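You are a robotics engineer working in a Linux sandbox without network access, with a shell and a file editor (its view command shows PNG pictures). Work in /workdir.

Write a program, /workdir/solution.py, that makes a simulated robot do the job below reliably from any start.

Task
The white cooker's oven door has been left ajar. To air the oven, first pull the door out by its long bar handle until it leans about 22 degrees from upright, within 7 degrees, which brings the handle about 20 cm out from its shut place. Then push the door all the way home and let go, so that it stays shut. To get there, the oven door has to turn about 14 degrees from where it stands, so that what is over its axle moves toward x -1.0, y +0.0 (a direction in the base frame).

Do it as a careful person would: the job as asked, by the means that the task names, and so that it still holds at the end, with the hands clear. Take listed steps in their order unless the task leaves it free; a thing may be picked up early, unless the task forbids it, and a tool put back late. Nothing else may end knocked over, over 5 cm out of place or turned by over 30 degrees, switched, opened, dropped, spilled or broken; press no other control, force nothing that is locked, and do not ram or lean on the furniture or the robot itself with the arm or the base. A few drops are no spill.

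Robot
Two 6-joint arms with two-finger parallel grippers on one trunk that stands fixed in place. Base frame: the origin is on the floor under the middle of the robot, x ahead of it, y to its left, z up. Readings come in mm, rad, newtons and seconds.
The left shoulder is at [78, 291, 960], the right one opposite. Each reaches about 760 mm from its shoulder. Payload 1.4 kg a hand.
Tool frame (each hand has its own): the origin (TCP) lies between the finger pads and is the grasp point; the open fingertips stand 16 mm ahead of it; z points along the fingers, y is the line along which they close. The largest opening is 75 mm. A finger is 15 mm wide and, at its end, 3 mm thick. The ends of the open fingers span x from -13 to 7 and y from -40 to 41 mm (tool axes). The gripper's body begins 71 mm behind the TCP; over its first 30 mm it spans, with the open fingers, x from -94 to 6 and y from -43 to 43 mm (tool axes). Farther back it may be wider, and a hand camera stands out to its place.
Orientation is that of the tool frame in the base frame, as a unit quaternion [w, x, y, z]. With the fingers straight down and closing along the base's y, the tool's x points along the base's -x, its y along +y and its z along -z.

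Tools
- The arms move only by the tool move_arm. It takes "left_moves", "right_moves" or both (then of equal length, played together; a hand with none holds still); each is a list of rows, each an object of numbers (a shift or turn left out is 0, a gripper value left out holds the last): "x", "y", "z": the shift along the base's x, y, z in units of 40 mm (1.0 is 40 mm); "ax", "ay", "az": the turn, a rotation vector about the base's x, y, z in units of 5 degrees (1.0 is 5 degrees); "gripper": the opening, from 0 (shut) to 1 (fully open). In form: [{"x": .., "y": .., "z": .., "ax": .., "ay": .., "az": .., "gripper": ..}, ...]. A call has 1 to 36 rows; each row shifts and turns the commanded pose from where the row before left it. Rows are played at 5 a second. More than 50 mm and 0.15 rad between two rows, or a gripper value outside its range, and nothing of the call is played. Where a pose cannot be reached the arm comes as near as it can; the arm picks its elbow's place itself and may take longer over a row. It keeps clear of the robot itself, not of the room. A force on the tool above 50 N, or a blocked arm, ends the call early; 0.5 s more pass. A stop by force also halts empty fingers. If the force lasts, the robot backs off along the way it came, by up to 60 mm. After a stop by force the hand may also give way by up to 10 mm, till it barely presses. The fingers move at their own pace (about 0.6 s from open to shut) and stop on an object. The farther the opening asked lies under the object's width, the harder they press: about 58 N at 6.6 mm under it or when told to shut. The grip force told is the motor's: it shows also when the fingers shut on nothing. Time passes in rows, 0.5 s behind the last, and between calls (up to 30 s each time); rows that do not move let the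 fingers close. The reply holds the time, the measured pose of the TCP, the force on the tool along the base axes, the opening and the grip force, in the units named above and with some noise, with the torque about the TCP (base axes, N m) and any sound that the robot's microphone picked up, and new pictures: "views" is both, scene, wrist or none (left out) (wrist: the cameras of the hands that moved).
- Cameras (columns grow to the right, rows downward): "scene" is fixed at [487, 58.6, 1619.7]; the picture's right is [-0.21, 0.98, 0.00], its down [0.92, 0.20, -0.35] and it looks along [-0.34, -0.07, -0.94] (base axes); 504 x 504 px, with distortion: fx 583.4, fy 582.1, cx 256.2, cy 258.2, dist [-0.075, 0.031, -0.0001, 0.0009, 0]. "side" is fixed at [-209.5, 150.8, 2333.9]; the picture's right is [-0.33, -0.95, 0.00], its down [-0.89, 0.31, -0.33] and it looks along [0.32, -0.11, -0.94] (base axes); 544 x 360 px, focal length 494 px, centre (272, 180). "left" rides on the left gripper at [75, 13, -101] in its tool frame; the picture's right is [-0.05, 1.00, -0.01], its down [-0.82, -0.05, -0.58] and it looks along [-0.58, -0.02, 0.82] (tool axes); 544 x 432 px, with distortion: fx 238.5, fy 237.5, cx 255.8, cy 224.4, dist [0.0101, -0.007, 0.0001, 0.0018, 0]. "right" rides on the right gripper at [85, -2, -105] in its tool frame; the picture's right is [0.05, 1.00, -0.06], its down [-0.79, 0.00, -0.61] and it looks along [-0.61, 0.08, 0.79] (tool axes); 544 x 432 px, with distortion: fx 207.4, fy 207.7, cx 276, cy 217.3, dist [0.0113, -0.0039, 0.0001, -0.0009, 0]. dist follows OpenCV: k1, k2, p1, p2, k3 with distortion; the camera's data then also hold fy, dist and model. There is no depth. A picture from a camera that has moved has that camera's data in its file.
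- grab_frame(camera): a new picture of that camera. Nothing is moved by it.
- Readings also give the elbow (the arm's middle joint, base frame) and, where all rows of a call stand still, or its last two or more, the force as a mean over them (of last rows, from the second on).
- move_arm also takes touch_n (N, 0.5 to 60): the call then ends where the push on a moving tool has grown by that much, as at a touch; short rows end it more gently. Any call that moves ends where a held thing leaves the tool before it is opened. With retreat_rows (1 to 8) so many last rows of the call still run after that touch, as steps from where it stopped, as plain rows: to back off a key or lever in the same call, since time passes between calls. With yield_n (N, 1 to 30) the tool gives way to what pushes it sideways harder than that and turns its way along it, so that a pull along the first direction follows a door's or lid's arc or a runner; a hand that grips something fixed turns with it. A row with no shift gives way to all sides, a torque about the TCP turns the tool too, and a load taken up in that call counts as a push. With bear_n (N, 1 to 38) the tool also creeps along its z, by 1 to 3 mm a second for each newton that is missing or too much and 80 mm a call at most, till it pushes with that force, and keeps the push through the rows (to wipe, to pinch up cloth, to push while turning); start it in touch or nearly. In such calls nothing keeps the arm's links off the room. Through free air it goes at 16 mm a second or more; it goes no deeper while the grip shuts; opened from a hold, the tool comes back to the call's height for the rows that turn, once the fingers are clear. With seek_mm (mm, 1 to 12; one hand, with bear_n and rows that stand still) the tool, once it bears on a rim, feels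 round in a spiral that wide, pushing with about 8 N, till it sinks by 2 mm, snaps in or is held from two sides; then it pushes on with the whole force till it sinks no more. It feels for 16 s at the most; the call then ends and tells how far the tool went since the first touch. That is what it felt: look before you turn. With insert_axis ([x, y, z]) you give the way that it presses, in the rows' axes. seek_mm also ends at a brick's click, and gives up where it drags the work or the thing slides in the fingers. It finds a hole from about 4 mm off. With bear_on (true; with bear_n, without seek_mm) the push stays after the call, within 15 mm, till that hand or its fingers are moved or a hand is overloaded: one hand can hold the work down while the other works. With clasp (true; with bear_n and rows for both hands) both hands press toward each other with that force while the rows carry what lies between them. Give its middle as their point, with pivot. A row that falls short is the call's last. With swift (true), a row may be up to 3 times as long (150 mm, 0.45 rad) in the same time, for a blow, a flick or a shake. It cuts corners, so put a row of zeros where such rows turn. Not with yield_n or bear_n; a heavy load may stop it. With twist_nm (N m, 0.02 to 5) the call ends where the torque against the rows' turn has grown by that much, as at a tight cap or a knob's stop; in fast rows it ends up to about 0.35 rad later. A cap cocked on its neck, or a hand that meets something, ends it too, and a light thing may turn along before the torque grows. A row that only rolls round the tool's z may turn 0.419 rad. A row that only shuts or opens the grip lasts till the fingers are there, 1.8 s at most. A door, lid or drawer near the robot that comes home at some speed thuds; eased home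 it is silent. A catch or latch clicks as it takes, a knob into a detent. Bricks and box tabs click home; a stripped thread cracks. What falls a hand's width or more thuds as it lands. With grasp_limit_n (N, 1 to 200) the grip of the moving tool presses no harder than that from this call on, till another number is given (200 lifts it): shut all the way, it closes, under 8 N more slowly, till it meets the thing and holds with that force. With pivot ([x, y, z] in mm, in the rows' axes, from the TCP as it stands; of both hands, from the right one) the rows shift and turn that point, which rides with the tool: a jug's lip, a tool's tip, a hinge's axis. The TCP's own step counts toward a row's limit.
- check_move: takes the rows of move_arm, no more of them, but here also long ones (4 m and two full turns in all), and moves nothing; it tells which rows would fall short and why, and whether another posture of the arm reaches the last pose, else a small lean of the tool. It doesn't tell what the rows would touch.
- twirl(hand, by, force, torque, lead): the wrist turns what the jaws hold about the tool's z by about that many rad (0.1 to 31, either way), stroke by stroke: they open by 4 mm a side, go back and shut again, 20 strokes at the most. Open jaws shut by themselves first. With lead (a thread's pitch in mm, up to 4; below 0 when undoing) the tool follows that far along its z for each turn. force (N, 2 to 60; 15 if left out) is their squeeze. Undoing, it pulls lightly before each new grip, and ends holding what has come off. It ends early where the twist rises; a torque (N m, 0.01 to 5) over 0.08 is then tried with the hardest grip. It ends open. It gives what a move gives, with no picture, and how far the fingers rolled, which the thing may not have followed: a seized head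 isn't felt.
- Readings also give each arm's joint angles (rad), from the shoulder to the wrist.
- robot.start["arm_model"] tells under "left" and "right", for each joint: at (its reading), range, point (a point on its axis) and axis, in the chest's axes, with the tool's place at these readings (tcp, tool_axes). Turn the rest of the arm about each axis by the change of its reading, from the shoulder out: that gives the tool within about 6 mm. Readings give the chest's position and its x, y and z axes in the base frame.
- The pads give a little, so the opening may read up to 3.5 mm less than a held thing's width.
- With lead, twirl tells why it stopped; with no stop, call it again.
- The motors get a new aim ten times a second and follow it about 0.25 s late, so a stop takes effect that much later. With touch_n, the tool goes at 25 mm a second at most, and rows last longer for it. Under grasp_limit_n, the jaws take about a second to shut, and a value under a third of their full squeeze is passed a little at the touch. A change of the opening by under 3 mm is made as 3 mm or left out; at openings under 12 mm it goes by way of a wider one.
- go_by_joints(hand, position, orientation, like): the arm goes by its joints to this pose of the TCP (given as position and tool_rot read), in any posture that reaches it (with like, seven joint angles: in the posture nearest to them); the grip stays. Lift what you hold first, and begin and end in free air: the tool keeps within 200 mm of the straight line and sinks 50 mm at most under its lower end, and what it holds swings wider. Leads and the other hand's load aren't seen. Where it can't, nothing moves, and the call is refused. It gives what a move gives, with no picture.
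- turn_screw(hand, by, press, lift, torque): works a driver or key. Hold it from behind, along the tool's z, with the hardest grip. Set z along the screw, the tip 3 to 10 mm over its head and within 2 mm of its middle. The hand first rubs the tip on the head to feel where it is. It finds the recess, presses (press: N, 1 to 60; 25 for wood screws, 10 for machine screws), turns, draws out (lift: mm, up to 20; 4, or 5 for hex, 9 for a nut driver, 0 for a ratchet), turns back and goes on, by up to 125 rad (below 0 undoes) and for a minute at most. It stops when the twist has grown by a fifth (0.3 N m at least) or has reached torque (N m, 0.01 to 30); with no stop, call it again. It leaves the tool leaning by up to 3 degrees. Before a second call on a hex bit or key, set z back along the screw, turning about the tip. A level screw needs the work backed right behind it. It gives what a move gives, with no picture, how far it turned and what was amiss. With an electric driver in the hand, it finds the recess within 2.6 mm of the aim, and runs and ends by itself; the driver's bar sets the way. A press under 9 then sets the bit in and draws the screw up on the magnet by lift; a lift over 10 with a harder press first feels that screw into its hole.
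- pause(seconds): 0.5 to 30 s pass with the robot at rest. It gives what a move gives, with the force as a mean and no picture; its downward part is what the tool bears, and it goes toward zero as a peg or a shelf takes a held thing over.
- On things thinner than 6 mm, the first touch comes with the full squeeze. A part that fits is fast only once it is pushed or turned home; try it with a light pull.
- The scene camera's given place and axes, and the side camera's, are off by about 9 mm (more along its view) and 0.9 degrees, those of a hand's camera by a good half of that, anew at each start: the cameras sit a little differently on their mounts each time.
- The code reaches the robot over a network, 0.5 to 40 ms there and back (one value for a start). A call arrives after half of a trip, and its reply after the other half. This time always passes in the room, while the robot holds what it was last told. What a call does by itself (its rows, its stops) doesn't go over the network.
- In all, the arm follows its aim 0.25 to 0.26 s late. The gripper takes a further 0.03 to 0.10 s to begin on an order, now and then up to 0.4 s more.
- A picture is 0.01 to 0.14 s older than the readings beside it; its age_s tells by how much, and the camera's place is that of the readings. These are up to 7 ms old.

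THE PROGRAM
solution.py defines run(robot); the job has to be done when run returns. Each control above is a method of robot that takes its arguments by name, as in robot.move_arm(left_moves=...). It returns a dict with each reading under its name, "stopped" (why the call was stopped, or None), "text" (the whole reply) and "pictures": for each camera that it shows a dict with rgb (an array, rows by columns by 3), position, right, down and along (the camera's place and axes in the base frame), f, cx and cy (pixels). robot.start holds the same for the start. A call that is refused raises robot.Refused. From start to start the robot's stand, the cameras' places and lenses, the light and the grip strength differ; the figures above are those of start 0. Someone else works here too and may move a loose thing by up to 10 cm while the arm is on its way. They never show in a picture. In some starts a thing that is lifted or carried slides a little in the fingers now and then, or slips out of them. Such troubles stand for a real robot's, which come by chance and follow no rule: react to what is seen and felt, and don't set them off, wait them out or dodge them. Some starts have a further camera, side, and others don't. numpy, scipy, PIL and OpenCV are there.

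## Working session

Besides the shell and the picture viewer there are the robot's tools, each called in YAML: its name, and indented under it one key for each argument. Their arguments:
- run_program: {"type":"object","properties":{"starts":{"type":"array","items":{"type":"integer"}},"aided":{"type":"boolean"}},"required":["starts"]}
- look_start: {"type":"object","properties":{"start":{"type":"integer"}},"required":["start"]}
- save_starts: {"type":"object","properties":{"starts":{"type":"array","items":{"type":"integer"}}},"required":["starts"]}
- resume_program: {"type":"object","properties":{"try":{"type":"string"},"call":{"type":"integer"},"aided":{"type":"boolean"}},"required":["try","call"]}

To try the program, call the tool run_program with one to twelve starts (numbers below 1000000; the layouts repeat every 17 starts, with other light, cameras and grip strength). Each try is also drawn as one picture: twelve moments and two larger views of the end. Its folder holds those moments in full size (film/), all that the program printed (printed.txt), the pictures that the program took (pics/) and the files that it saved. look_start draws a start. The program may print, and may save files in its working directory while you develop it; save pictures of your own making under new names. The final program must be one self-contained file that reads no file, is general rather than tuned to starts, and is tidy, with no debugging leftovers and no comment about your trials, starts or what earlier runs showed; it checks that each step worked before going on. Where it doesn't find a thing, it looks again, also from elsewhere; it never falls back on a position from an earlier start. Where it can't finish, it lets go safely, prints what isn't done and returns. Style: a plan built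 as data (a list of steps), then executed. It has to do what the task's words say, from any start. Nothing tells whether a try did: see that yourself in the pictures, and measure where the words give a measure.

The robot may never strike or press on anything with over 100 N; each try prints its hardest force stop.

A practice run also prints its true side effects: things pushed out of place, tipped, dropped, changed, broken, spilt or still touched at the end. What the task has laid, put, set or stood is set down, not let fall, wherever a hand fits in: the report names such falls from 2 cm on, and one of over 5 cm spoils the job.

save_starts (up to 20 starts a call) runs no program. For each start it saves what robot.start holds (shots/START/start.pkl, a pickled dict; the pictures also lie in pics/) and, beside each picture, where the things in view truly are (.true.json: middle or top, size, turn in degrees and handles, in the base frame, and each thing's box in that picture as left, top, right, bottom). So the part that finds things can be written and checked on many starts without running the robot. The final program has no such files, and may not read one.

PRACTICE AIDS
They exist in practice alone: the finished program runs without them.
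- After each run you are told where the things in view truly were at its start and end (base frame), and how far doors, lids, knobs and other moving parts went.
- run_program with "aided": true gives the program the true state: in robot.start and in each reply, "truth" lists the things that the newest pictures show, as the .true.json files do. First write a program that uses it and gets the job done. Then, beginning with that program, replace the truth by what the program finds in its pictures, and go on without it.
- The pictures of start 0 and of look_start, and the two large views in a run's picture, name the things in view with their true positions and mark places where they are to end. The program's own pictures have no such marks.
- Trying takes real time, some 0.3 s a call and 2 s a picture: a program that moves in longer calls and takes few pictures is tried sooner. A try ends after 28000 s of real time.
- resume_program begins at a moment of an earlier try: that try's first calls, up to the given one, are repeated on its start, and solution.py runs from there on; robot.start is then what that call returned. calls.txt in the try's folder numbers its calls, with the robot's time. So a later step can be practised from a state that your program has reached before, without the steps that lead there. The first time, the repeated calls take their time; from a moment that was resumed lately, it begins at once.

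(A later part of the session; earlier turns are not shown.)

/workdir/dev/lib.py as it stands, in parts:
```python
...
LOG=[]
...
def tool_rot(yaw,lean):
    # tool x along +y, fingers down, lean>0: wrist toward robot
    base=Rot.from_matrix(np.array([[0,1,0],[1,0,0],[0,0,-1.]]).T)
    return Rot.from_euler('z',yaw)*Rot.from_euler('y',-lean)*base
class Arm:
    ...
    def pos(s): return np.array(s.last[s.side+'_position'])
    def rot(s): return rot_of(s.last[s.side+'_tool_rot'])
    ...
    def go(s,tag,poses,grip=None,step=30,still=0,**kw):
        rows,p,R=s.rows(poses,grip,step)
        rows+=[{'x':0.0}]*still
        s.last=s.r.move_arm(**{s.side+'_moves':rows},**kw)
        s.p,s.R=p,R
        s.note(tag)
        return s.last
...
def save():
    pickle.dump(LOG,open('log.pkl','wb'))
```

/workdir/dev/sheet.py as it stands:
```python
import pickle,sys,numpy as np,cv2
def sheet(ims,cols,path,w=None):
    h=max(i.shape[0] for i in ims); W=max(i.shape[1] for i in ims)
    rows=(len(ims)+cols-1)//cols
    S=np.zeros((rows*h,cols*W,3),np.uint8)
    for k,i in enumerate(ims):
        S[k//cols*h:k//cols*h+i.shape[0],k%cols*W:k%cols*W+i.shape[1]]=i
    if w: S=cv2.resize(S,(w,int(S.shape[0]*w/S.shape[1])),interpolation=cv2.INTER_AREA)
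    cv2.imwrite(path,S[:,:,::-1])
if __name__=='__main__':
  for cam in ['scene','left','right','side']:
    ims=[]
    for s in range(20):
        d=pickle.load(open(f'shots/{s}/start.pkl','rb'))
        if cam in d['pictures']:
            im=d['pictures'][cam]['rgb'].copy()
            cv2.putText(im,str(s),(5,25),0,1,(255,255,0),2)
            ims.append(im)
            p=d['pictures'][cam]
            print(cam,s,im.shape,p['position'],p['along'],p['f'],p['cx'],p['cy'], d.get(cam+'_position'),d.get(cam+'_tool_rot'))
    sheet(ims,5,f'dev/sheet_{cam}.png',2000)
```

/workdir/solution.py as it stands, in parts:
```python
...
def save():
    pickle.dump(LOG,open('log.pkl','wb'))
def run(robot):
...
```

```bash
cd /workdir; ls runs/002_start2 runs/002_start2/pics; for s in 2 6; do grep -E "^[a-z0-9-]+ t |truth \[|heard" runs/002_start$s/printed.txt | cut -c1-200; done; head -30 runs/002_start2/printed.txt | cut -c1-400
```

```text
runs/002_start2:
calls.txt
film
film.png
log.pkl
pics
printed.txt
solution.py

runs/002_start2/pics:
000_left.json
000_left.png
000_right.json
000_right.png
000_scene.json
000_scene.png
000_side.json
000_side.png
001_right.json
001_right.png
002_left.json
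002_left.png
002_scene.json
002_scene.png
003_left.json
003_left.png
004_left.json
004_left.png
005_left.json
005_left.png
006_left.json
006_left.png
006_scene.json
006_scene.png
007_left.json
007_left.png
007_scene.json
007_scene.png
008_left.json
008_left.png
008_scene.json
008_scene.png
009_left.json
009_left.png
010_left.json
010_left.png
010_scene.json
010_scene.png
011_left.json
011_left.png
012_left.json
012_left.png
014_left.json
014_left.png
015_left.json
015_left.png
016_left.json
016_left.png
018_left.json
018_left.png
019_left.json
019_left.png
020_left.json
020_left.png
020_scene.json
020_scene.png
021_left.json
021_left.png
021_scene.json
021_scene.png
rpark t 1.9 cmd [ 300.  -270.   969.6] err [-0.3 -0.5 -1. ] roterr [-0.5  0.5 -0.2] F [2.5, 0.6, 0.7] gap 74.9 stop None j [0.113, 0.065, 0.0, 1.806, 1.285, 1.588, 0.113]
    truth [[357.0, 29.0, 821.0]] 8.0
look0 t 5.3 cmd [290.   80.  970.5] err [ 0.3  0.2 -0.6] roterr [-0.1  0.1  0.3] F [3.3, -2.7, 2.0] gap 74.9 stop None j [0.852, 0.3, 0.0, 1.518, 1.323, 1.569, -0.714]
    truth [[357.0, 29.0, 821.0]] 8.0
look1 t 6.2 cmd [350.   80.  970.5] err [-3.2  2.9  0.3] roterr [-0.4 -0.2  0. ] F [-5.2, 4.2, -3.3] gap 74.9 stop None j [0.738, 0.445, 0.0, 1.312, 1.374, 1.569, -0.833]
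    truth [[357.0, 29.0, 821.0]] 8.0
look2 t 7.2 cmd [410.   80.  970.5] err [-2.2  1.3  1.6] roterr [-0.4 -0.6 -0.2] F [-8.7, 5.0, -4.0] gap 74.9 stop None j [0.648, 0.679, 0.0, 0.944, 1.508, 1.571, -0.925]
    truth [[357.0, 29.0, 821.0]] 8.0
pre1 t 8.4 cmd [337.8  81.6 928.6] err [-1.3  0.  -3.7] roterr [ 0.1  0.7 -0.3] F [5.0, -5.3, 0.9] gap 53.0 stop None j [0.824, 0.295, 0.0, 1.719, 0.981, 1.705, -0.831]
    truth [[357.0, 29.0, 821.0]] 8.0
pre2 t 9.5 cmd [350.2  80.7 869.9] err [-2.7 -1.1  4.8] roterr [-0.6 -0.2 -0.1] F [-2.7, 1.5, 2.0] gap 53.0 stop None j [0.806, 0.367, 0.0, 1.836, 0.773, 1.705, -0.845]
    truth [[357.0, 29.0, 821.0]] 8.0
at t 11.5 cmd [360.6  80.  821. ] err [-1.  -1.3  5.1] roterr [-0.6 -0.3 -0. ] F [-0.2, -1.5, 1.5] gap 53.0 stop None j [0.787, 0.48, 0.0, 1.883, 0.609, 1.705, -0.866]
    truth [[357.0, 29.0, 821.0]] 8.0
grip t 13.0 cmd [360.6  80.  821. ] err [ 2.3 -1.8  5.6] roterr [-0.6 -1.1 -0.1] F [-0.7, -0.1, 2.0] gap 22.1 stop None j [0.785, 0.482, 0.0, 1.883, 0.597, 1.714, -0.871]
    truth [[357.0, 29.0, 821.0]] 8.0
pull7 t 15.3 cmd [296.7  84.5 801.1] err [30.3 -5.9 14.9] roterr [-1.  -5.9 -1.7] F [10.2, 2.4, 3.4] gap 21.8 stop None j [0.906, 0.37, 0.0, 2.145, 0.354, 1.831, -0.799]
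    truth [[324.0, 32.0, 811.0]] 11.6
pull14 t 17.3 cmd [235.8  88.7 773.6] err [37.  -6.4 22.5] roterr [ 0.2 -8.4 -1.4] F [7.9, 6.0, 7.8] gap 21.8 stop None j [1.094, 0.344, 0.0, 2.346, 0.195, 1.977, -0.625]
    truth [[270.0, 35.0, 791.0]] 17.6
push0 t 21.0 cmd [360.6  80.  821. ] err [-43.8   2.1 -11.5] roterr [ 0.8  9.  -1.1] F [-14.7, 2.1, -0.1] gap 21.8 stop None j [0.819, 0.499, 0.0, 1.911, 0.693, 1.607, -0.843]
    truth [[307.0, 33.0, 806.0]] 13.5
push-6 t 23.1 cmd [416.9  76.1 831.7] err [-52.9   3.1  -8. ] roterr [ 1.2 11.5 -1.1] F [-14.1, 2.1, 0.4] gap 21.8 stop None j [0.714, 0.653, 0.0, 1.592, 0.934, 1.55, -0.946]
    truth [[354.0, 29.0, 820.0]] 8.3
push-7 t 24.9 cmd [426.3  75.4 832.9] err [-52.9   3.1  -6.9] roterr [ 1.2 11.9 -1.1] F [-13.2, 2.3, 1.2] gap 21.8 stop None j [0.696, 0.689, 0.0, 1.52, 0.984, 1.539, -0.963]
    truth [[363.0, 29.0, 822.0]] 7.3
push-8 t 26.6 cmd [435.8  74.7 833.9] err [-55.1   3.3  -6.1] roterr [ 1.2 12.1 -1. ] F [-13.6, 2.6, 1.4] gap 21.8 stop None j [0.682, 0.717, 0.0, 1.464, 1.023, 1.532, -0.977]
    truth [[370.0, 28.0, 824.0]] 6.5
push-9 t 28.3 cmd [445.3  74.1 834.8] err [-54.6   3.   -4.9] roterr [ 1.3 12.7 -1.1] F [-12.0, 3.4, 1.3] gap 21.8 stop None j [0.665, 0.763, 0.0, 1.379, 1.08, 1.524, -0.995]
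    truth [[381.0, 28.0, 826.0]] 5.4
push-10 t 30.1 cmd [454.9  73.4 835.5] err [-56.6   3.3  -4.1] roterr [ 1.2 13.  -1.1] F [-11.9, 2.5, 2.7] gap 21.8 stop None j [0.653, 0.798, 0.0, 1.312, 1.124, 1.517, -1.009]
    truth [[388.0, 27.0, 827.0]] 4.6
relax t 32.4 cmd [435.8  74.7 833.9] err [-38.5   1.9  -2.9] roterr [-0.5 11.2 -1.1] F [2.2, -4.0, 5.4] gap 21.8 stop None j [0.656, 0.735, 0.0, 1.414, 1.025, 1.522, -1.002]
    truth [[388.0, 27.0, 827.0]] 4.6
open t 33.7 cmd [435.8  74.7 833.9] err [-2.9 -1.5 -0.1] roterr [ 0.1  1.4 -0.3] F [-0.6, -0.4, -0.3] gap 52.8 stop None j [0.654, 0.735, 0.0, 1.412, 0.897, 1.634, -0.993]
    truth [[431.0, 24.0, 833.0]] 0.1
up t 36.1 cmd [417.8  76.  962.7] err [ 1.7  0.4 -7.4] roterr [ 0.3  1.3 -0.2] F [2.2, -0.5, -1.8] gap 52.8 stop None j [0.67, 0.611, 0.0, 1.129, 1.307, 1.639, -0.979]
    truth [[431.0, 24.0, 833.0]] 0.1
rpark t 1.9 cmd [ 300.  -270.  1002.8] err [-1.7 -0.6 -0.7] roterr [-0.5  0.2 -0.1] F [-3.7, 1.2, -2.8] gap 75.0 stop None j [0.105, 0.052, 0.0, 1.686, 1.41, 1.571, 0.105]
    truth [[309.0, 16.0, 817.0]] 8.0
look0 t 5.3 cmd [290.  80. 967.] err [0.5 1.3 0.5] roterr [-0.2  0.1  0.6] F [1.7, -0.2, 1.1] gap 75.0 stop None j [0.848, 0.297, 0.0, 1.532, 1.311, 1.567, -0.714]
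    truth [[309.0, 16.0, 817.0]] 8.0
look1 t 6.2 cmd [350.  80. 967.] err [-0.6 -1.4  1.1] roterr [-0.5 -0.3  0.2] F [-4.0, 4.4, -3.0] gap 75.0 stop None j [0.74, 0.466, 0.0, 1.293, 1.374, 1.567, -0.827]
    truth [[309.0, 16.0, 817.0]] 8.0
look2 t 7.1 cmd [410.  80. 967.] err [-1.3 -0.7  4. ] roterr [-0.4 -0.2  0.2] F [-9.7, 6.8, -4.1] gap 75.0 stop None j [0.648, 0.689, 0.0, 0.93, 1.511, 1.569, -0.922]
    truth [[309.0, 16.0, 817.0]] 8.0
pre1 t 8.6 cmd [292.7  82.3 924.6] err [ 1.1  0.4 -2. ] roterr [-0.   0.8 -0. ] F [4.8, -3.8, 1.2] gap 52.9 stop None j [0.918, 0.188, 0.0, 1.864, 0.953, 1.712, -0.764]
    truth [[309.0, 16.0, 817.0]] 8.0
pre2 t 9.7 cmd [305.1  81.  865.9] err [-2.8 -3.7  3.2] roterr [-0.8  0.1  0.1] F [-0.6, -0.3, 1.6] gap 52.9 stop None j [0.908, 0.276, 0.0, 1.981, 0.73, 1.712, -0.773]
    truth [[309.0, 16.0, 817.0]] 8.0
at t 11.7 cmd [315.5  80.  817. ] err [-0.4 -2.2  4.9] roterr [-0.6 -0.2  0.1] F [-0.7, -0.8, 1.9] gap 52.9 stop None j [0.878, 0.393, 0.0, 2.035, 0.555, 1.712, -0.803]
    truth [[309.0, 16.0, 817.0]] 8.0
grip t 13.2 cmd [315.5  80.  817. ] err [ 1.3 -2.   3.5] roterr [-0.4 -0.5 -0.1] F [0.4, -0.4, 1.9] gap 21.2 stop None j [0.88, 0.4, 0.0, 2.035, 0.548, 1.719, -0.805]
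    truth [[309.0, 16.0, 817.0]] 8.0
pull7 t 15.5 cmd [253.5  86.3 797.7] err [33.4 -8.1 14.9] roterr [-1.4 -6.9 -0.5] F [10.9, 1.2, 2.6] gap 21.0 stop None j [1.016, 0.307, 0.0, 2.262, 0.314, 1.871, -0.702]
    truth [[283.0, 19.0, 810.0]] 10.9
pull14 t 16.6 cmd [194.3  92.2 770.9] err [ 77.9 -12.7  37.1] roterr [-1.  -5.2 -0.4] F [11.1, 0.8, 3.8] gap 21.0 stop None j [1.072, 0.297, 0.0, 2.314, 0.274, 1.911, -0.649]
    truth [[268.0, 20.0, 805.0]] 12.5
push0 t 20.4 cmd [315.5  80.  817. ] err [ 2.5  0.  -2. ] roterr [ 1.2 10.8 -0.5] F [-12.9, 2.2, -2.5] gap 20.6 stop None j [0.812, 0.511, 0.0, 1.864, 0.752, 1.585, -0.869]
    truth [[307.0, 16.0, 817.0]] 8.2
push-6 t 22.5 cmd [370.1  74.5 827.4] err [-1.6  1.1 -2.4] roterr [ 1.7 13.2 -0.6] F [-6.0, 0.8, -5.1] gap 20.6 stop None j [0.709, 0.693, 0.0, 1.52, 0.993, 1.532, -0.976]
    truth [[358.0, 11.0, 827.0]] 2.6
push-7 t 24.2 cmd [379.3  73.5 828.6] err [ 3.4  0.3 -1.7] roterr [ 1.  12.4 -0.5] F [-5.2, 0.9, -5.0] gap 20.6 stop None j [0.688, 0.723, 0.0, 1.457, 1.016, 1.529, -0.995]
    truth [[372.0, 9.0, 829.0]] 1.0
push-8 t 25.9 cmd [388.6  72.6 829.6] err [ 1.4  0.5 -2.1] roterr [ 1.  12.4 -0.5] F [-10.1, 4.0, -6.4] gap 20.6 stop None j [0.677, 0.752, 0.0, 1.405, 1.045, 1.525, -1.007]
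    truth [[380.0, 8.0, 829.0]] 0.3
heard: click
push-9 t 27.6 cmd [397.8  71.7 830.4] err [-5.1  1.3 -2.9] roterr [ 2.  13.5 -0.5] F [-15.3, 5.9, -6.5] gap 20.6 stop None j [0.672, 0.794, 0.0, 1.337, 1.107, 1.524, -1.012]
    truth [[382.0, 8.0, 830.0]] -0.0
push-10 t 29.4 cmd [407.   70.7 831.1] err [-14.    2.7  -3.7] roterr [ 3.4 14.8 -0.6] F [-17.6, 5.3, -6.4] gap 20.6 stop None j [0.67, 0.836, 0.0, 1.271, 1.173, 1.524, -1.016]
    truth [[382.0, 8.0, 830.0]] -0.0
relax t 31.7 cmd [388.6  72.6 829.6] err [ 3.7  0.1 -2.1] roterr [ 1.6 13.3 -0.6] F [2.5, -6.1, -3.5] gap 20.6 stop None j [0.674, 0.778, 0.0, 1.361, 1.084, 1.524, -1.011]
    truth [[382.0, 8.0, 830.0]] -0.0
open t 33.0 cmd [388.6  72.6 829.6] err [3.8 2.4 5. ] roterr [ 2.8 11.8 -1. ] F [-2.4, -3.4, -0.5] gap 52.1 stop None j [0.681, 0.759, 0.0, 1.37, 1.089, 1.555, -1.011]
    truth [[382.0, 8.0, 830.0]] -0.0
up t 35.3 cmd [370.6  74.4 958.3] err [43.  -4.2 13. ] roterr [ 0.4  3.4 -0.5] F [0.0, 0.1, -2.4] gap 52.5 stop None j [0.682, 0.642, 0.0, 1.012, 1.421, 1.616, -0.998]
    truth [[382.0, 8.0, 830.0]] -0.0
dict_keys(['stopped', 'text', 'time', 'left_position', 'left_tool_rot', 'left_ft_force', 'left_wrist_torque', 'left_finger_gap', 'left_gripper_force', 'left_joint angles', 'left_elbow', 'right_position', 'right_tool_rot', 'right_ft_force', 'right_wrist_torque', 'right_finger_gap', 'right_gripper_force', 'right_joint angles', 'right_elbow', 'chest position', 'chest axes', 'truth', 'pictures', 'arm_
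[{'name': 'oven door', 'centre': [463.0, 22.0, 582.0], 'handles': [[357.0, 29.0, 821.0]], 'moves': 'turns', 'axis': [-0.07, -1.0, 0.0], 'pivot': [487.0, 20.0, 288.0], 'now': 8.0, 'shut_open': [0.0, 88.0]}, {'name': 'dutch oven', 'centre': [675.0, -194.0, 966.0], 'size': [338.0, 254.0, 105.0], 'yaw': -59.0, 'tilt': 0, 'foot_top_z': [914.0, 1019.0]}, {'name': 'dutch oven lid', 'centre': [675.0, -194
rpark t 1.9 cmd [ 300.  -270.   969.6] err [-0.3 -0.5 -1. ] roterr [-0.5  0.5 -0.2] F [2.5, 0.6, 0.7] gap 74.9 stop None j [0.113, 0.065, 0.0, 1.806, 1.285, 1.588, 0.113]
    truth [[357.0, 29.0, 821.0]] 8.0
time: 1.9
left_position: [306.4, 129.6, 970.5]
left_tool_rot: [-0.001, 0.001, 1.0, -0.004]
left_ft_force: [0.5, 0.7, -0.2]
left_wrist_torque: [0.0, 0.0, 0.01]
left_finger_gap: 74.9
left_gripper_force: 0.0
left_joint angles: [0.527, 0.244, 0.0, 1.588, 1.307, 1.564, 0.525]
left_elbow: [133.1, 257.9, 1216.0]
right_position: [299.7, -270.5, 968.6]
right_tool_rot: [-0.006, 0.0, 1.0, -0.01]
right_ft_force: [2.5, 0.6, 0.7]
right_wrist_torque: [-0.08, 0.01, -0.07]
right_finger_gap: 74.9
right_gripper_force: 0.0
right_joint angles: [0.113, 0.065, 0.0, 1.806, 1.285, 1.588, 0.113]
right_elbow: [96.9, -296.1, 1222.9]
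right joints allow a turn about the tool's z of: [2.094, -2.269]
chest position: [0.0, -0.0, 960.1]
chest axes: [[1.0, 0.0, 0.0], [0.0, 1.0, 0.0], [0.0, 0.0, 1.0]]
look0 t 5.3 cmd [290.   80.  970.5] err [ 0.3  0.2 -0.6] roterr [-0.1  0.1  0.3] F [3.3, -2.7, 2.0] gap 74.9 stop None j [0.852, 0.3, 0.0, 1.518, 1.323, 1.569, -0.714]
    truth [[357.0, 29.0, 821.0]] 8.0
look1 t 6.2 cmd [350.   80.  970.5] err [-3.2  2.9  0.3] roterr [-0.4 -0.2  0. ] F [-5.2, 4.2, -3.3] gap 74.9 stop None j [0.738, 0.445, 0.0, 1.312, 1.374, 1.569, -0.833]
    truth [[357.0, 29.0, 821.0]] 8.0
look2 t 7.2 cmd [410.   80.  970.5] err [-2.2  1.3  1.6] roterr [-0.4 -0.6 -0.2] F [-8.7, 5.0, -4.0] gap 74.9 stop None j [0.648, 0.679, 0.0, 0.944, 1.508, 1.571, -0.925]
    truth [[357.0, 29.0, 821.0]] 8.0
```

View /workdir/runs/002_start2/film.png

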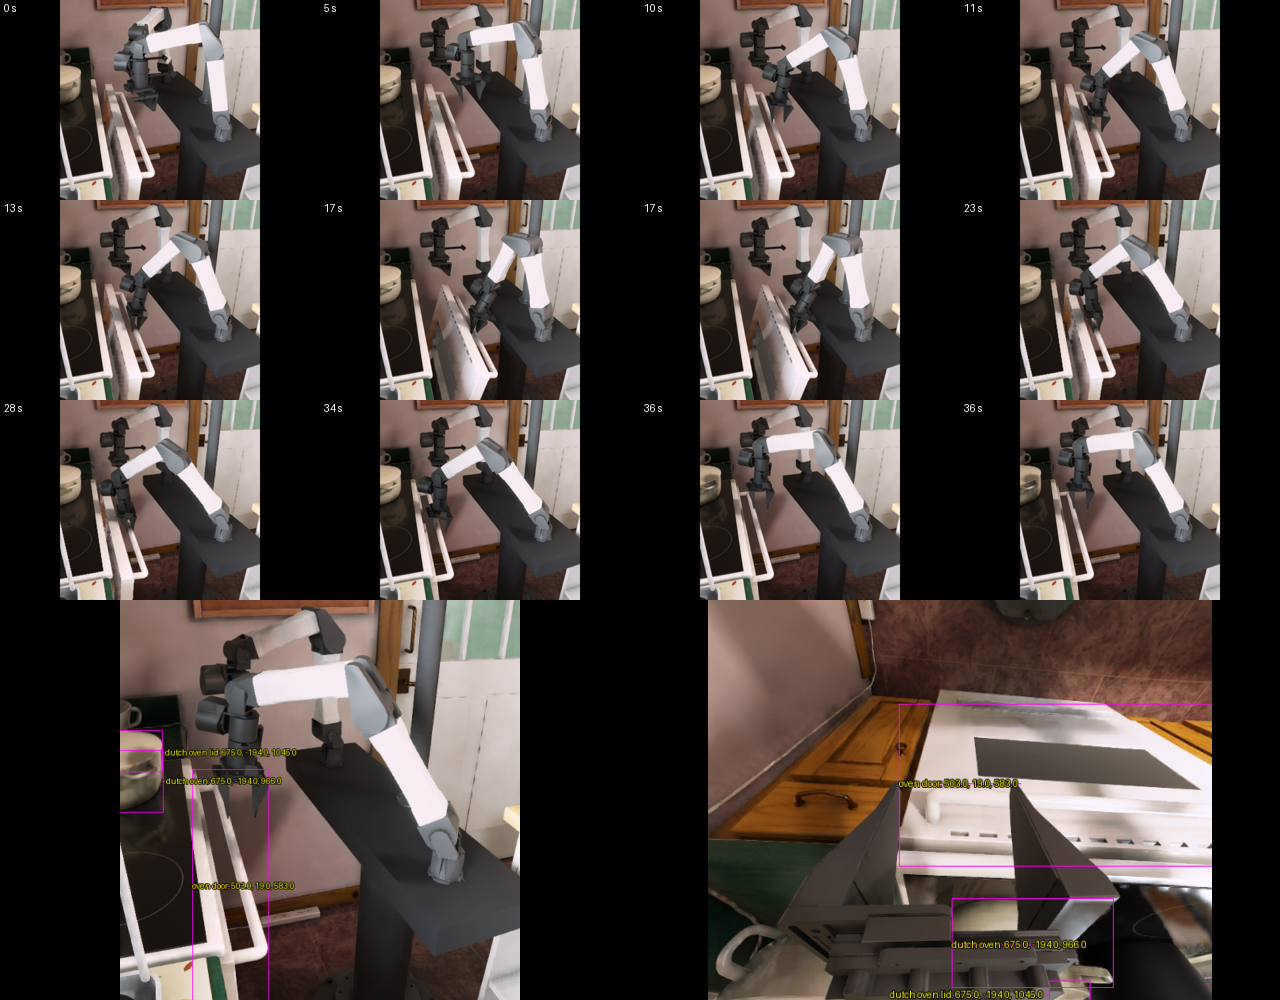

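```bash
cd /workdir; cat > dev/show.py <<'E'
import pickle,sys,cv2,numpy as np
sys.path.insert(0,'dev')
from sheet import sheet
ims=[]
for run in sys.argv[1].split(','):
    for tag,p,R,l in pickle.load(open(f'runs/{run}/log.pkl','rb')):
        if tag in sys.argv[2].split(','):
            for c in sys.argv[3].split(','):
                if c in l.get('pictures',{}):
                    im=l['pictures'][c]['rgb'].copy();cv2.putText(im,run[4:]+' '+tag,(5,20),0,0.7,(255,255,0),2);ims.append(im)
sheet(ims,int(sys.argv[4]),'dev/tmp.png',int(sys.argv[5]) if len(sys.argv)>5 else None)
E
python3 dev/show.py 002_start2,002_start6 look0,look1,look2,pre1,pre2,at,pull14,up left 4 2000
python3 - <<'E'
import pickle
for tag,p,R,l in pickle.load(open('/workdir/runs/002_start6/log.pkl','rb')):
    if tag in('pull14','push-9'): print(l['text'],[k for k in l])
E
```

```text
time: 16.6
left_position: [272.2, 79.5, 808.0]
left_tool_rot: [0.159, 0.727, 0.653, 0.138]
left_ft_force: [11.1, 0.8, 3.8]
left_wrist_torque: [-0.26, 0.41, -0.33]
left_finger_gap: 21.0
left_gripper_force: 59.8
left_joint angles: [1.072, 0.297, 0.0, 2.314, 0.274, 1.911, -0.649]
left_elbow: [105.9, 215.1, 1211.9]
left hand out of reach, approached as far as the arm can: row 3 (row 3: the arm would meet the robot's body; short by 9.0 mm and 0.017 rad)
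right_position: [298.4, -270.6, 1002.2]
right_tool_rot: [-0.003, 0.0, 1.0, -0.001]
right_ft_force: [-1.8, 0.8, -1.6]
right_wrist_torque: [-0.05, -0.04, -0.07]
right_finger_gap: 75.0
right_gripper_force: 0.1
right_joint angles: [0.105, 0.052, 0.0, 1.686, 1.408, 1.571, 0.103]
right_elbow: [93.0, -296.1, 1224.2]
left joints allow a turn about the tool's z of: [0.0, -2.793]
chest position: [0.1, 0.2, 959.9]
chest axes: [[1.0, 0.0, -0.0001], [0.0, 1.0, 0.0], [0.0001, 0.0, 1.0]] ['stopped', 'text', 'time', 'left_position', 'left_tool_rot', 'left_ft_force', 'left_wrist_torque', 'left_finger_gap', 'left_gripper_force', 'left_joint angles', 'left_elbow', 'left hand out of reach, approached as far as the arm can', 'right_position', 'right_tool_rot', 'right_ft_force', 'right_wrist_torque', 'right_finger_gap', 'right_gripper_force', 'right_joint angles', 'right_elbow', "left joints allow a turn about the tool's z of", 'chest position', 'chest axes', 'truth', 'pictures']
time: 27.6
left_position: [392.7, 73.0, 827.5]
left_tool_rot: [-0.043, 0.744, 0.666, -0.032]
left_ft_force: [-15.3, 5.9, -6.5]
left_mean force: [-18.26, 7.85, -7.66]
left_wrist_torque: [-0.17, -0.86, -0.33]
left_finger_gap: 20.6
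left_gripper_force: 60.1
left_joint angles: [0.672, 0.794, 0.0, 1.337, 1.107, 1.524, -1.012]
left_elbow: [223.2, 170.0, 1144.8]
right_position: [298.4, -270.6, 1002.2]
right_tool_rot: [-0.003, 0.0, 1.0, -0.001]
right_ft_force: [-2.5, -0.1, -1.0]
right_mean force: [-1.72, 0.73, -1.36]
right_wrist_torque: [-0.02, -0.01, -0.04]
right_finger_gap: 75.0
right_gripper_force: 0.1
right_joint angles: [0.105, 0.052, 0.0, 1.686, 1.408, 1.571, 0.103]
right_elbow: [93.0, -296.1, 1224.2]
left joints allow a turn about the tool's z of: [0.873, -3.142]
chest position: [-0.2, 0.2, 959.9]
chest axes: [[1.0, 0.0, 0.0002], [0.0, 1.0, 0.0], [-0.0002, 0.0, 1.0]] ['stopped', 'text', 'time', 'left_position', 'left_tool_rot', 'left_ft_force', 'left_mean force', 'left_wrist_torque', 'left_finger_gap', 'left_gripper_force', 'left_joint angles', 'left_elbow', 'right_position', 'right_tool_rot', 'right_ft_force', 'right_mean force', 'right_wrist_torque', 'right_finger_gap', 'right_gripper_force', 'right_joint angles', 'right_elbow', "left joints allow a turn about the tool's z of", 'chest position', 'chest axes', 'truth', 'pictures']
```

View /workdir/dev/tmp.png

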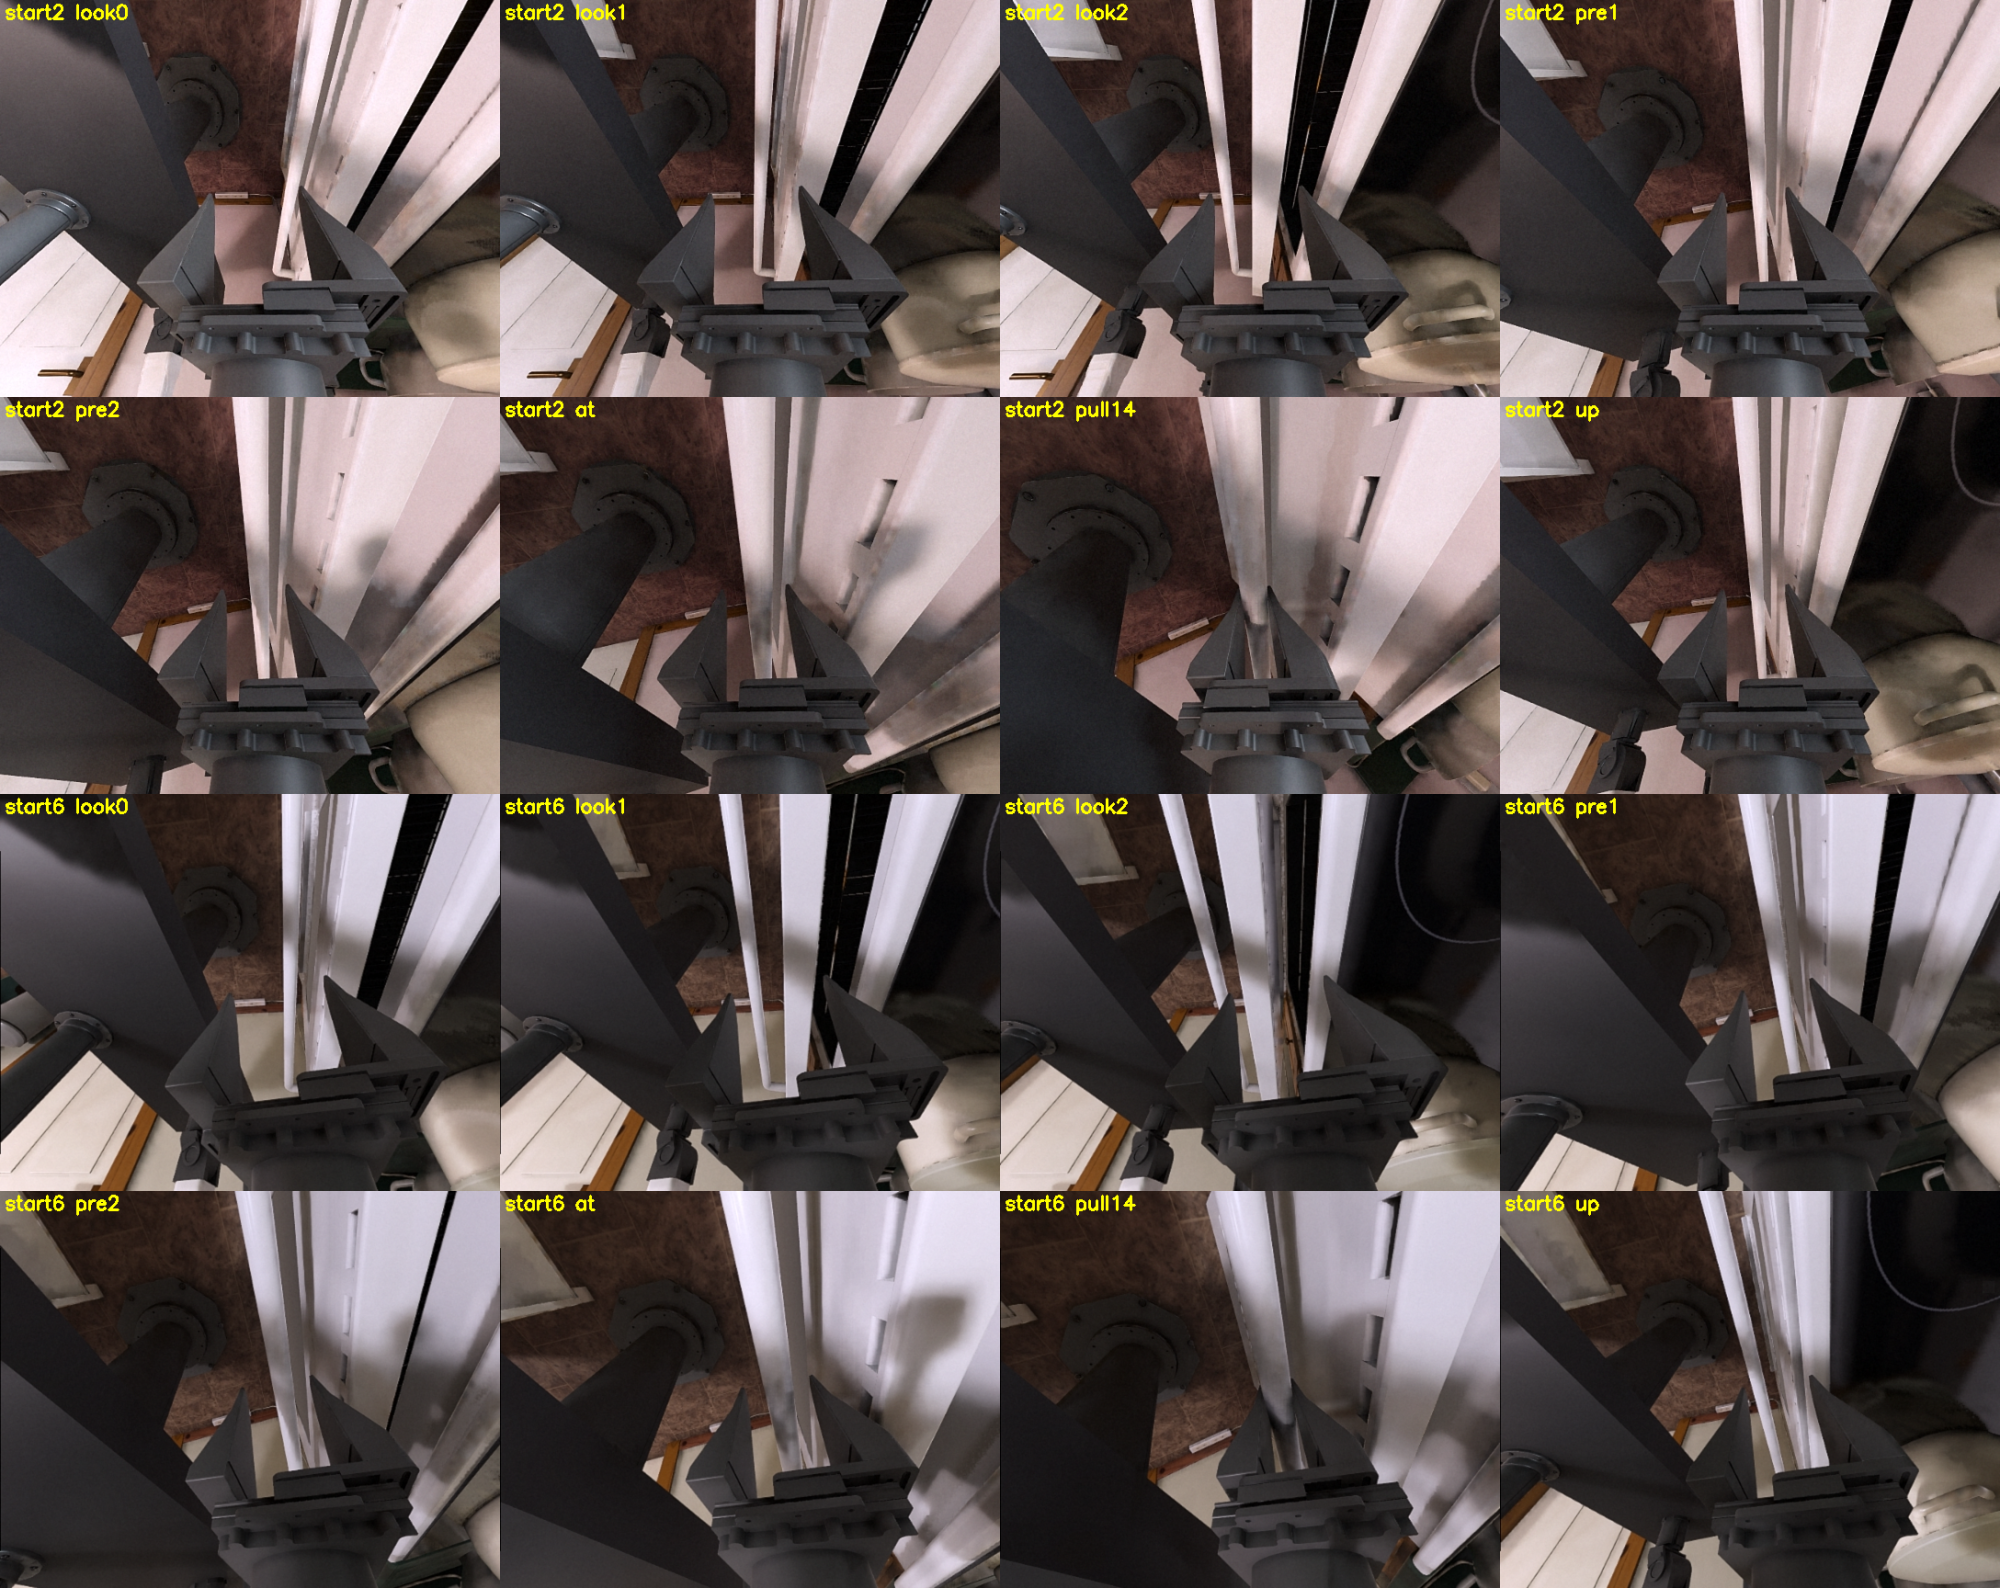

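```bash
cd /workdir; cat dev/lib.py > solution.py; cat >> solution.py <<'E'
import re
def run(robot):
    L=Arm(robot,'left');Rr=Arm(robot,'right')
    r=Rr.go('rpark',[([300,-300,Rr.p[2]],Rr.R)])
    L.go('look1',[([330,80,L.p[2]],tool_rot(0,0))],grip=0.28)
    first=True
    for y in (0,80,180,280):
      for z in (740,780):
        out=[]
        for lean in (-30,-20,-10,0,10,20):
            Q=tool_rot(0,np.radians(lean))
            rows,p,R=L.rows([([280,y,z],Q)],step=1000,turn=10)
            rows+=[{'x':-5/40}]*35
            c=robot.check_move(left_moves=rows)
            if first: print(c); first=False
            m=re.search(r'row (\d+)',c['text'])
            m2=re.search(r'rows? (\d+)',c['text'])
            out.append((lean,280-5*(int(m2.group(1))-2) if m2 else None))
            if 'body' not in c['text']: print(y,z,lean,c['text'][:300])
        print('y',y,'z',z,out)
E
```

```text
(no output)
```

run_program:
  starts: [6]
  aided: true

```text
start 6: the program ran to its end; ended at 6 s after 50 calls; force stops 0; side effects: none; picture: runs/003_start6/film.png
truly, at the start (base frame, mm): oven door middle [412.0, 5.0, 585.0], turned to 8.0 degrees (shut 0.0, open 88.0); dutch oven lid middle [611.0, -213.0, 1038.0], turned -96.0 degrees; dutch oven middle [611.0, -213.0, 960.0], turned -61.0 degrees; flask lid middle [644.0, 484.0, 937.0], turned -96.0 degrees
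truly, at the end (base frame, mm): oven door middle [412.0, 5.0, 585.0], turned to 8.0 degrees (shut 0.0, open 88.0); dutch oven lid middle [611.0, -213.0, 1038.0], turned -96.0 degrees; dutch oven middle [611.0, -213.0, 960.0], turned -61.0 degrees; batter bowl middle [630.0, -553.0, 967.0], turned -156.0 degrees
truly, parts that move: oven door turns from 0 (shut) to 88 (open) degrees: 8 at the start, 8 to 8 on the way, 8 at the end
rpark t 2.1 cmd [ 300.  -300.  1002.8] err [-3.5 -0.1 -0.9] roterr [-0.5  0.2 -0.1] F [-2.9, 1.4, -2.1] gap 75.0 stop None j [0.0, 0.038, 0.0, 1.702, 1.407, 1.573, 0.0]
    truth [[309.0, 16.0, 817.0]] 8.0
look1 t 5.4 cmd [330.  80. 967.] err [1.5 2.5 1.7] roterr [-0.2 -0.1  0.6] F [-0.2, 0.6, 0.1] gap 21.4 stop None j [0.766, 0.405, 0.0, 1.379, 1.353, 1.569, -0.792]
    truth [[309.0, 16.0, 817.0]] 8.0
{'stopped': None, 'text': "left hand would fall short: row 24, 25, 26, 27, 28, 29, 30, 31, 32, 33, 34, 35, 36 (row 24: the arm would meet the robot's body; short by 4.0 mm and 0.0 rad; no clear posture reaches the last pose from here)", 'left hand would fall short': "row 24, 25, 26, 27, 28, 29, 30, 31, 32, 33, 34, 35, 36 (row 24: the arm would meet the robot's body; short by 4.0 mm and 0.0 rad; no clear posture reaches the last pose from here)", 'truth': [{'name': 'oven door', 'centre': [412.0, 5.0, 585.0], 'handles': [[309.0, 16.0, 817.0]], 'moves': 'turns', 'axis': [-0.1, -0.99, 0.0], 'pivot': [435.0, 3.0, 298.0], 'now': 8.0, 'shut_open': [0.0, 88.0]}, {'name': 'dutch oven lid', 'centre': [611.0, -213.0, 1038.0], 'size': [253.0, 253.0, 52.0], 'yaw': -96.0, 'tilt': 0, 'foot_top_z': [1012.0, 1063.0]}, {'name': 'dutch oven', 'centre': [611.0, -213.0, 960.0], 'size': [330.0, 247.0, 104.0], 'yaw': -61.0, 'tilt': 0, 'foot_top_z': [908.0, 1012.0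]}, {'name': 'batter bowl', 'centre': [630.0, -553.0, 967.0], 'size': [280.0, 238.0, 118.0], 'yaw': -156.0, 'tilt': 0, 'foot_top_z': [908.0, 1026.0]}], 'pictures': {}}
y 0 z 740 [(-30, 170), (-20, 180), (-10, 195), (0, 205), (10, 220), (20, 235)]
y 0 z 780 [(-30, 175), (-20, 180), (-10, 190), (0, 205), (10, 220), (20, 235)]
y 80 z 740 [(-30, 170), (-20, 180), (-10, 195), (0, 205), (10, 220), (20, 235)]
y 80 z 780 [(-30, 175), (-20, 180), (-10, 195), (0, 205), (10, 220), (20, 235)]
y 180 z 740 [(-30, 170), (-20, 180), (-10, 195), (0, 205), (10, 220), (20, 235)]
y 180 z 780 [(-30, 175), (-20, 180), (-10, 190), (0, 205), (10, 220), (20, 235)]
y 280 z 740 [(-30, 170), (-20, 180), (-10, 195), (0, 205), (10, 220), (20, 235)]
y 280 z 780 [(-30, 175), (-20, 180), (-10, 190), (0, 205), (10, 220), (20, 235)]
```

```bash
cd /workdir; cat dev/lib.py > solution.py; cat >> solution.py <<'E'
def run(robot):
    t=[t for t in robot.start['truth'] if t['name']=='oven door'][0]
    h=np.array(t['handles'][0]);pv=np.array(t['pivot'])
    u=(pv-h)*[1,1,0];u/=np.linalg.norm(u);ax=np.array([u[1],-u[0],0])
    yaw=np.arctan2(u[1],u[0])
    L=Arm(robot,'left');Rr=Arm(robot,'right')
    LOG.append(('start',None,None,robot.start))
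    D=np.radians
    def lean_of(R):
        z=R.apply([0,0,1]);return np.degrees(np.arctan2(z@u,-z[2]))
    def ok(p,R):
        rows,_,_=L.rows([(p,R)],step=1000,turn=10)
        return 'short' not in robot.check_move(left_moves=rows)['text']
    try:
        Rr.go('rpark',[([280,-300,Rr.p[2]],Rr.R)])
        z=min(L.p[2],Rr.p[2])
        y=80 if yaw>-0.05 else 220
        for i,x in enumerate((300,345,390,435,480)):
            if x>h[0]+135:break
            L.go('look%d'%i,[([x,120,z],tool_rot(0,D(6)))],views='wrist',grip=1.0)
        g=h+ax*((y-h[1])/ax[1])
        Q=tool_rot(yaw,D(6));zz=Q.apply([0,0,1]);up=np.array([0,0,1.])
        L.go('mid0',[(g+up*100+u*70,Q)],views='wrist',grip=0.6)
        L.go('mid1',[(g+up*100,Q)],views='wrist')
        L.go('near',[(g+up*45,Q)],views='wrist')
        Q=tool_rot(yaw,D(12))
        L.go('at',[(g,Q)],step=8)
        L.go('at2',[(L.p+g-L.pos(),Q)],step=8,views='wrist')
        L.go('loose',[(L.p,Q)],grip=0.4,still=1)
        L.go('upright',[(L.p,tool_rot(yaw,D(4)))])
        L.go('grip',[(L.p,L.R)],views='wrist',grip=0,still=2)
        g=L.pos();R=g[2]*2/3
        hinge=g+R*(u*np.sin(D(13.75))-up*np.cos(D(13.75)))
        off=L.p-g
        def ang(): d=L.pos()-hinge;return np.degrees(np.arctan2(-d@u,d[2]))-5.75
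        def arc(a): return off+hinge+R*(-u*np.sin(D(a+5.75))+up*np.cos(D(a+5.75)))
        s=8
        for i in range(20):
            th=ang()
            if th>21.6:break
            if not ok(L.pos()-[14,0,0],L.rot()): print('near shelf');break
            if np.linalg.norm(L.last['left_ft_force'])>30: print('force');break
            ds=min(2.5,22.3-th)
            for d in (ds,ds/2,ds/4):
                lag=D(s-th)*R if i>1 else D(s+d-th)*R
                lean=(th+(d if i>1 else 0))-4-0.2*lag
                p=L.p+arc(s+d)-arc(s);Q=tool_rot(yaw,D(lean))
                if ok(p,Q): s+=d;break
            else:
                p=L.p-up*7;Q=L.R
                if not ok(p,Q):p=p+[2,0,0]
                if not ok(p,Q):print('no way');break
            L.go('pull%d'%i,[(p,Q)],step=8);print('    ang %.1f lean %.1f cmdlean %.1f'%(ang(),lean_of(L.rot()),lean_of(L.R)))
        L.go('opened',[(L.p,L.R)],views='both',still=1)
        L.go('ease',[(arc(ang())+[3,0,0],tool_rot(yaw,D(lean_of(L.rot()))))],step=10)
        s=ang();lean0=lean_of(L.rot())
        for i in range(25):
            th=ang()
            d=3 if th>4 else 1.5
            lag=D(th-s)*R if i>1 else D(th-s+d)*R
            s-=d
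            Q=tool_rot(yaw,D(18+0.2*lag))
            if not ok(arc(s),Q): print('push not ok');Q=L.R
            r=L.go('push%d'%i,[(arc(s),Q)],step=8);print('    ang %.1f lean %.1f cmdlean %.1f'%(ang(),lean_of(L.rot()),lean_of(L.R)),r.get('heard'))
            if 'click' in str(r.get('heard')) or np.linalg.norm(r['left_ft_force'])>38:break
        L.go('home',[(arc(s-1),L.R)],step=8,views='wrist')
        L.go('relax',[(L.pos()+off-u*6,tool_rot(yaw,D(lean_of(L.rot()))))],step=15,views='wrist');print('    ang %.1f'%ang())
        L.go('open',[(L.p,L.R)],grip=0.55,still=1,views='wrist')
        L.go('up',[(L.p-L.R.apply([0,0,60]),L.R)],step=15,views='wrist')
        L.go('above',[(L.p+up*80+u*25,tool_rot(yaw,D(6)))],views='wrist')
    finally: save()
E
cat > dev/summ.py <<'E'
import sys,glob,pickle,numpy as np,re
for run in sorted(glob.glob('runs/'+sys.argv[1]+'_*'),key=lambda s:int(s.split('start')[1])):
    log=pickle.load(open(run+'/log.pkl','rb'))
    def now(l): 
        v=[t['now'] for t in l['truth'] if t['name']=='oven door'];return v[0] if v else np.nan
    pl=[(np.linalg.norm(l['left_position']-p),np.linalg.norm(l['left_ft_force'])) for t,p,R,l in log if t.startswith('pull')]
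    ps=[(np.linalg.norm(l['left_position']-p),np.linalg.norm(l['left_ft_force'])) for t,p,R,l in log if t.startswith('push')]
    txt=open(run+'/printed.txt').read()
    angs=[float(a) for a in re.findall(r'ang (-?[\d.]+)',txt)]
    g=[l for t,p,R,l in log if t=='grip'][0]
    print(run,'max',np.nanmax([now(l) for *_,l in log]),'est',max(angs),'end',now(log[-1][3]),angs[-1],'pull',len(pl),np.max(pl,0).round(),'push',len(ps),np.max(ps,0).round(),'gap',g['left_finger_gap'],re.findall(r'near shelf|^force|no way|push not ok|click|thud',txt,re.M))
E
```

```text
(no output)
```

```bash
cd /workdir; python3 - <<'E'
s=open('solution.py').read()
# keep the tool's echo short: details go to a file
s=s.replace("LOG=[]","LOG=[]\nimport builtins\n_T=[]\ndef print(*a): _T.append(' '.join(map(str,a)))")
s=s.replace("    pickle.dump(LOG,open('log.pkl','wb'))","    pickle.dump(LOG,open('log.pkl','wb'));open('trace.txt','w').write('\\n'.join(_T))")
open('solution.py','w').write(s)
E
sed -i 's/printed.txt/trace.txt/' dev/summ.py; cp solution.py dev/aided1.py
```

```text
(no output)
```

run_program:
  starts: [0,4,5,6,8,9]
  aided: true

```text
start 0: the program ran to its end; ended at 39 s after 44 calls; force stops 0; side effects: none; picture: runs/004_start0/film.png
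truly, at the start (base frame, mm): oven door middle [488.0, 14.0, 594.0], turned to 8.0 degrees (shut 0.0, open 88.0)
truly, at the end (base frame, mm): oven door middle [530.0, 13.0, 595.0], turned to -0.0 degrees (shut 0.0, open 88.0); dutch oven middle [712.0, -199.0, 986.0], turned -57.0 degrees; dutch oven lid middle [712.0, -199.0, 1066.0], turned -92.0 degrees
truly, parts that move: oven door turns from 0 (shut) to 88 (open) degrees: 8 at the start, 0 to 8 on the way, -0 at the end; upper oven rack slides from 0 (shut) to 286 (open) mm: 0 at the start, 0 to 0 on the way, 0 at the end

start 4: the program ran to its end; ended at 43 s after 58 calls; force stops 0; side effects: none; picture: runs/004_start4/film.png
truly, at the start (base frame, mm): oven door middle [431.0, 46.0, 584.0], turned to 8.0 degrees (shut 0.0, open 88.0); dutch oven lid middle [632.0, -170.0, 1037.0], turned -96.0 degrees; dutch oven middle [632.0, -170.0, 959.0], turned -61.0 degrees
truly, at the end (base frame, mm): oven door middle [471.0, 42.0, 585.0], turned to 0.0 degrees (shut 0.0, open 88.0); dutch oven lid middle [632.0, -170.0, 1037.0], turned -96.0 degrees; dutch oven middle [632.0, -170.0, 959.0], turned -61.0 degrees; flask lid middle [660.0, 528.0, 935.0], turned -96.0 degrees; batter bowl middle [654.0, -511.0, 965.0], turned -156.0 degrees; black pasta pot middle [852.0, 186.0, 991.0], turned -96.0 degrees
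truly, parts that move: oven door turns from 0 (shut) to 88 (open) degrees: 8 at the start, -0 to 14.2 on the way, 0 at the end; upper oven rack slides from 0 (shut) to 273 (open) mm: 0 at the start, 0 to 0 on the way, 0 at the end

start 5: the program ran to its end; ended at 45 s after 57 calls; force stops 0; side effects: none; picture: runs/004_start5/film.png
truly, at the start (base frame, mm): oven door middle [514.0, 100.0, 563.0], turned to 8.0 degrees (shut 0.0, open 88.0)
truly, at the end (base frame, mm): oven door middle [473.0, 101.0, 556.0], turned to 16.2 degrees (shut 0.0, open 88.0); dutch oven middle [729.0, -103.0, 937.0], turned -57.0 degrees
truly, parts that move: oven door turns from 0 (shut) to 88 (open) degrees: 8 at the start, 8 to 23.2 on the way, 16.2 at the end

start 6: the program ran to its end; ended at 39 s after 51 calls; force stops 0; side effects: none; picture: runs/004_start6/film.png
truly, at the start (base frame, mm): oven door middle [412.0, 5.0, 585.0], turned to 8.0 degrees (shut 0.0, open 88.0); dutch oven lid middle [611.0, -213.0, 1038.0], turned -96.0 degrees; dutch oven middle [611.0, -213.0, 960.0], turned -61.0 degrees; flask lid middle [644.0, 484.0, 937.0], turned -96.0 degrees
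truly, at the end (base frame, mm): oven door middle [395.0, 7.0, 583.0], turned to 11.3 degrees (shut 0.0, open 88.0); dutch oven lid middle [611.0, -213.0, 1038.0], turned -96.0 degrees; dutch oven middle [611.0, -213.0, 960.0], turned -61.0 degrees; flask lid middle [644.0, 484.0, 937.0], turned -96.0 degrees; batter bowl middle [630.0, -553.0, 967.0], turned -156.0 degrees
truly, parts that move: oven door turns from 0 (shut) to 88 (open) degrees: 8 at the start, 8 to 14 on the way, 11.3 at the end

start 8: the program ran to its end; ended at 44 s after 53 calls; force stops 0; side effects: none; picture: runs/004_start8/film.png
truly, at the start (base frame, mm): oven door middle [509.0, 15.0, 615.0], turned to 8.0 degrees (shut 0.0, open 88.0); dutch oven middle [741.0, -198.0, 1015.0], turned -56.0 degrees; dutch oven lid middle [741.0, -198.0, 1096.0], turned -91.0 degrees
truly, at the end (base frame, mm): oven door middle [552.0, 14.0, 616.0], turned to -0.0 degrees (shut 0.0, open 88.0); dutch oven middle [741.0, -198.0, 1015.0], turned -56.0 degrees; dutch oven lid middle [741.0, -198.0, 1096.0], turned -91.0 degrees
truly, parts that move: oven door turns from 0 (shut) to 88 (open) degrees: 8 at the start, -0 to 8 on the way, -0 at the end

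start 9: the program ran to its end; ended at 47 s after 73 calls; force stops 0; side effects: none; picture: runs/004_start9/film.png
truly, at the start (base frame, mm): oven door middle [452.0, 123.0, 569.0], turned to 8.0 degrees (shut 0.0, open 88.0); dutch oven middle [691.0, -54.0, 944.0], turned -50.0 degrees; dutch oven lid middle [691.0, -54.0, 1020.0], turned -85.0 degrees
truly, at the end (base frame, mm): oven door middle [492.0, 126.0, 569.0], turned to 0.1 degrees (shut 0.0, open 88.0); dutch oven middle [691.0, -54.0, 944.0], turned -50.0 degrees; dutch oven lid middle [691.0, -54.0, 1020.0], turned -85.0 degrees
truly, parts that move: oven door turns from 0 (shut) to 88 (open) degrees: 8 at the start, 0.1 to 21.2 on the way, 0.1 at the end; upper oven rack slides from 0 (shut) to 274 (open) mm: 0 at the start, 0 to 0 on the way, 0 at the end
```

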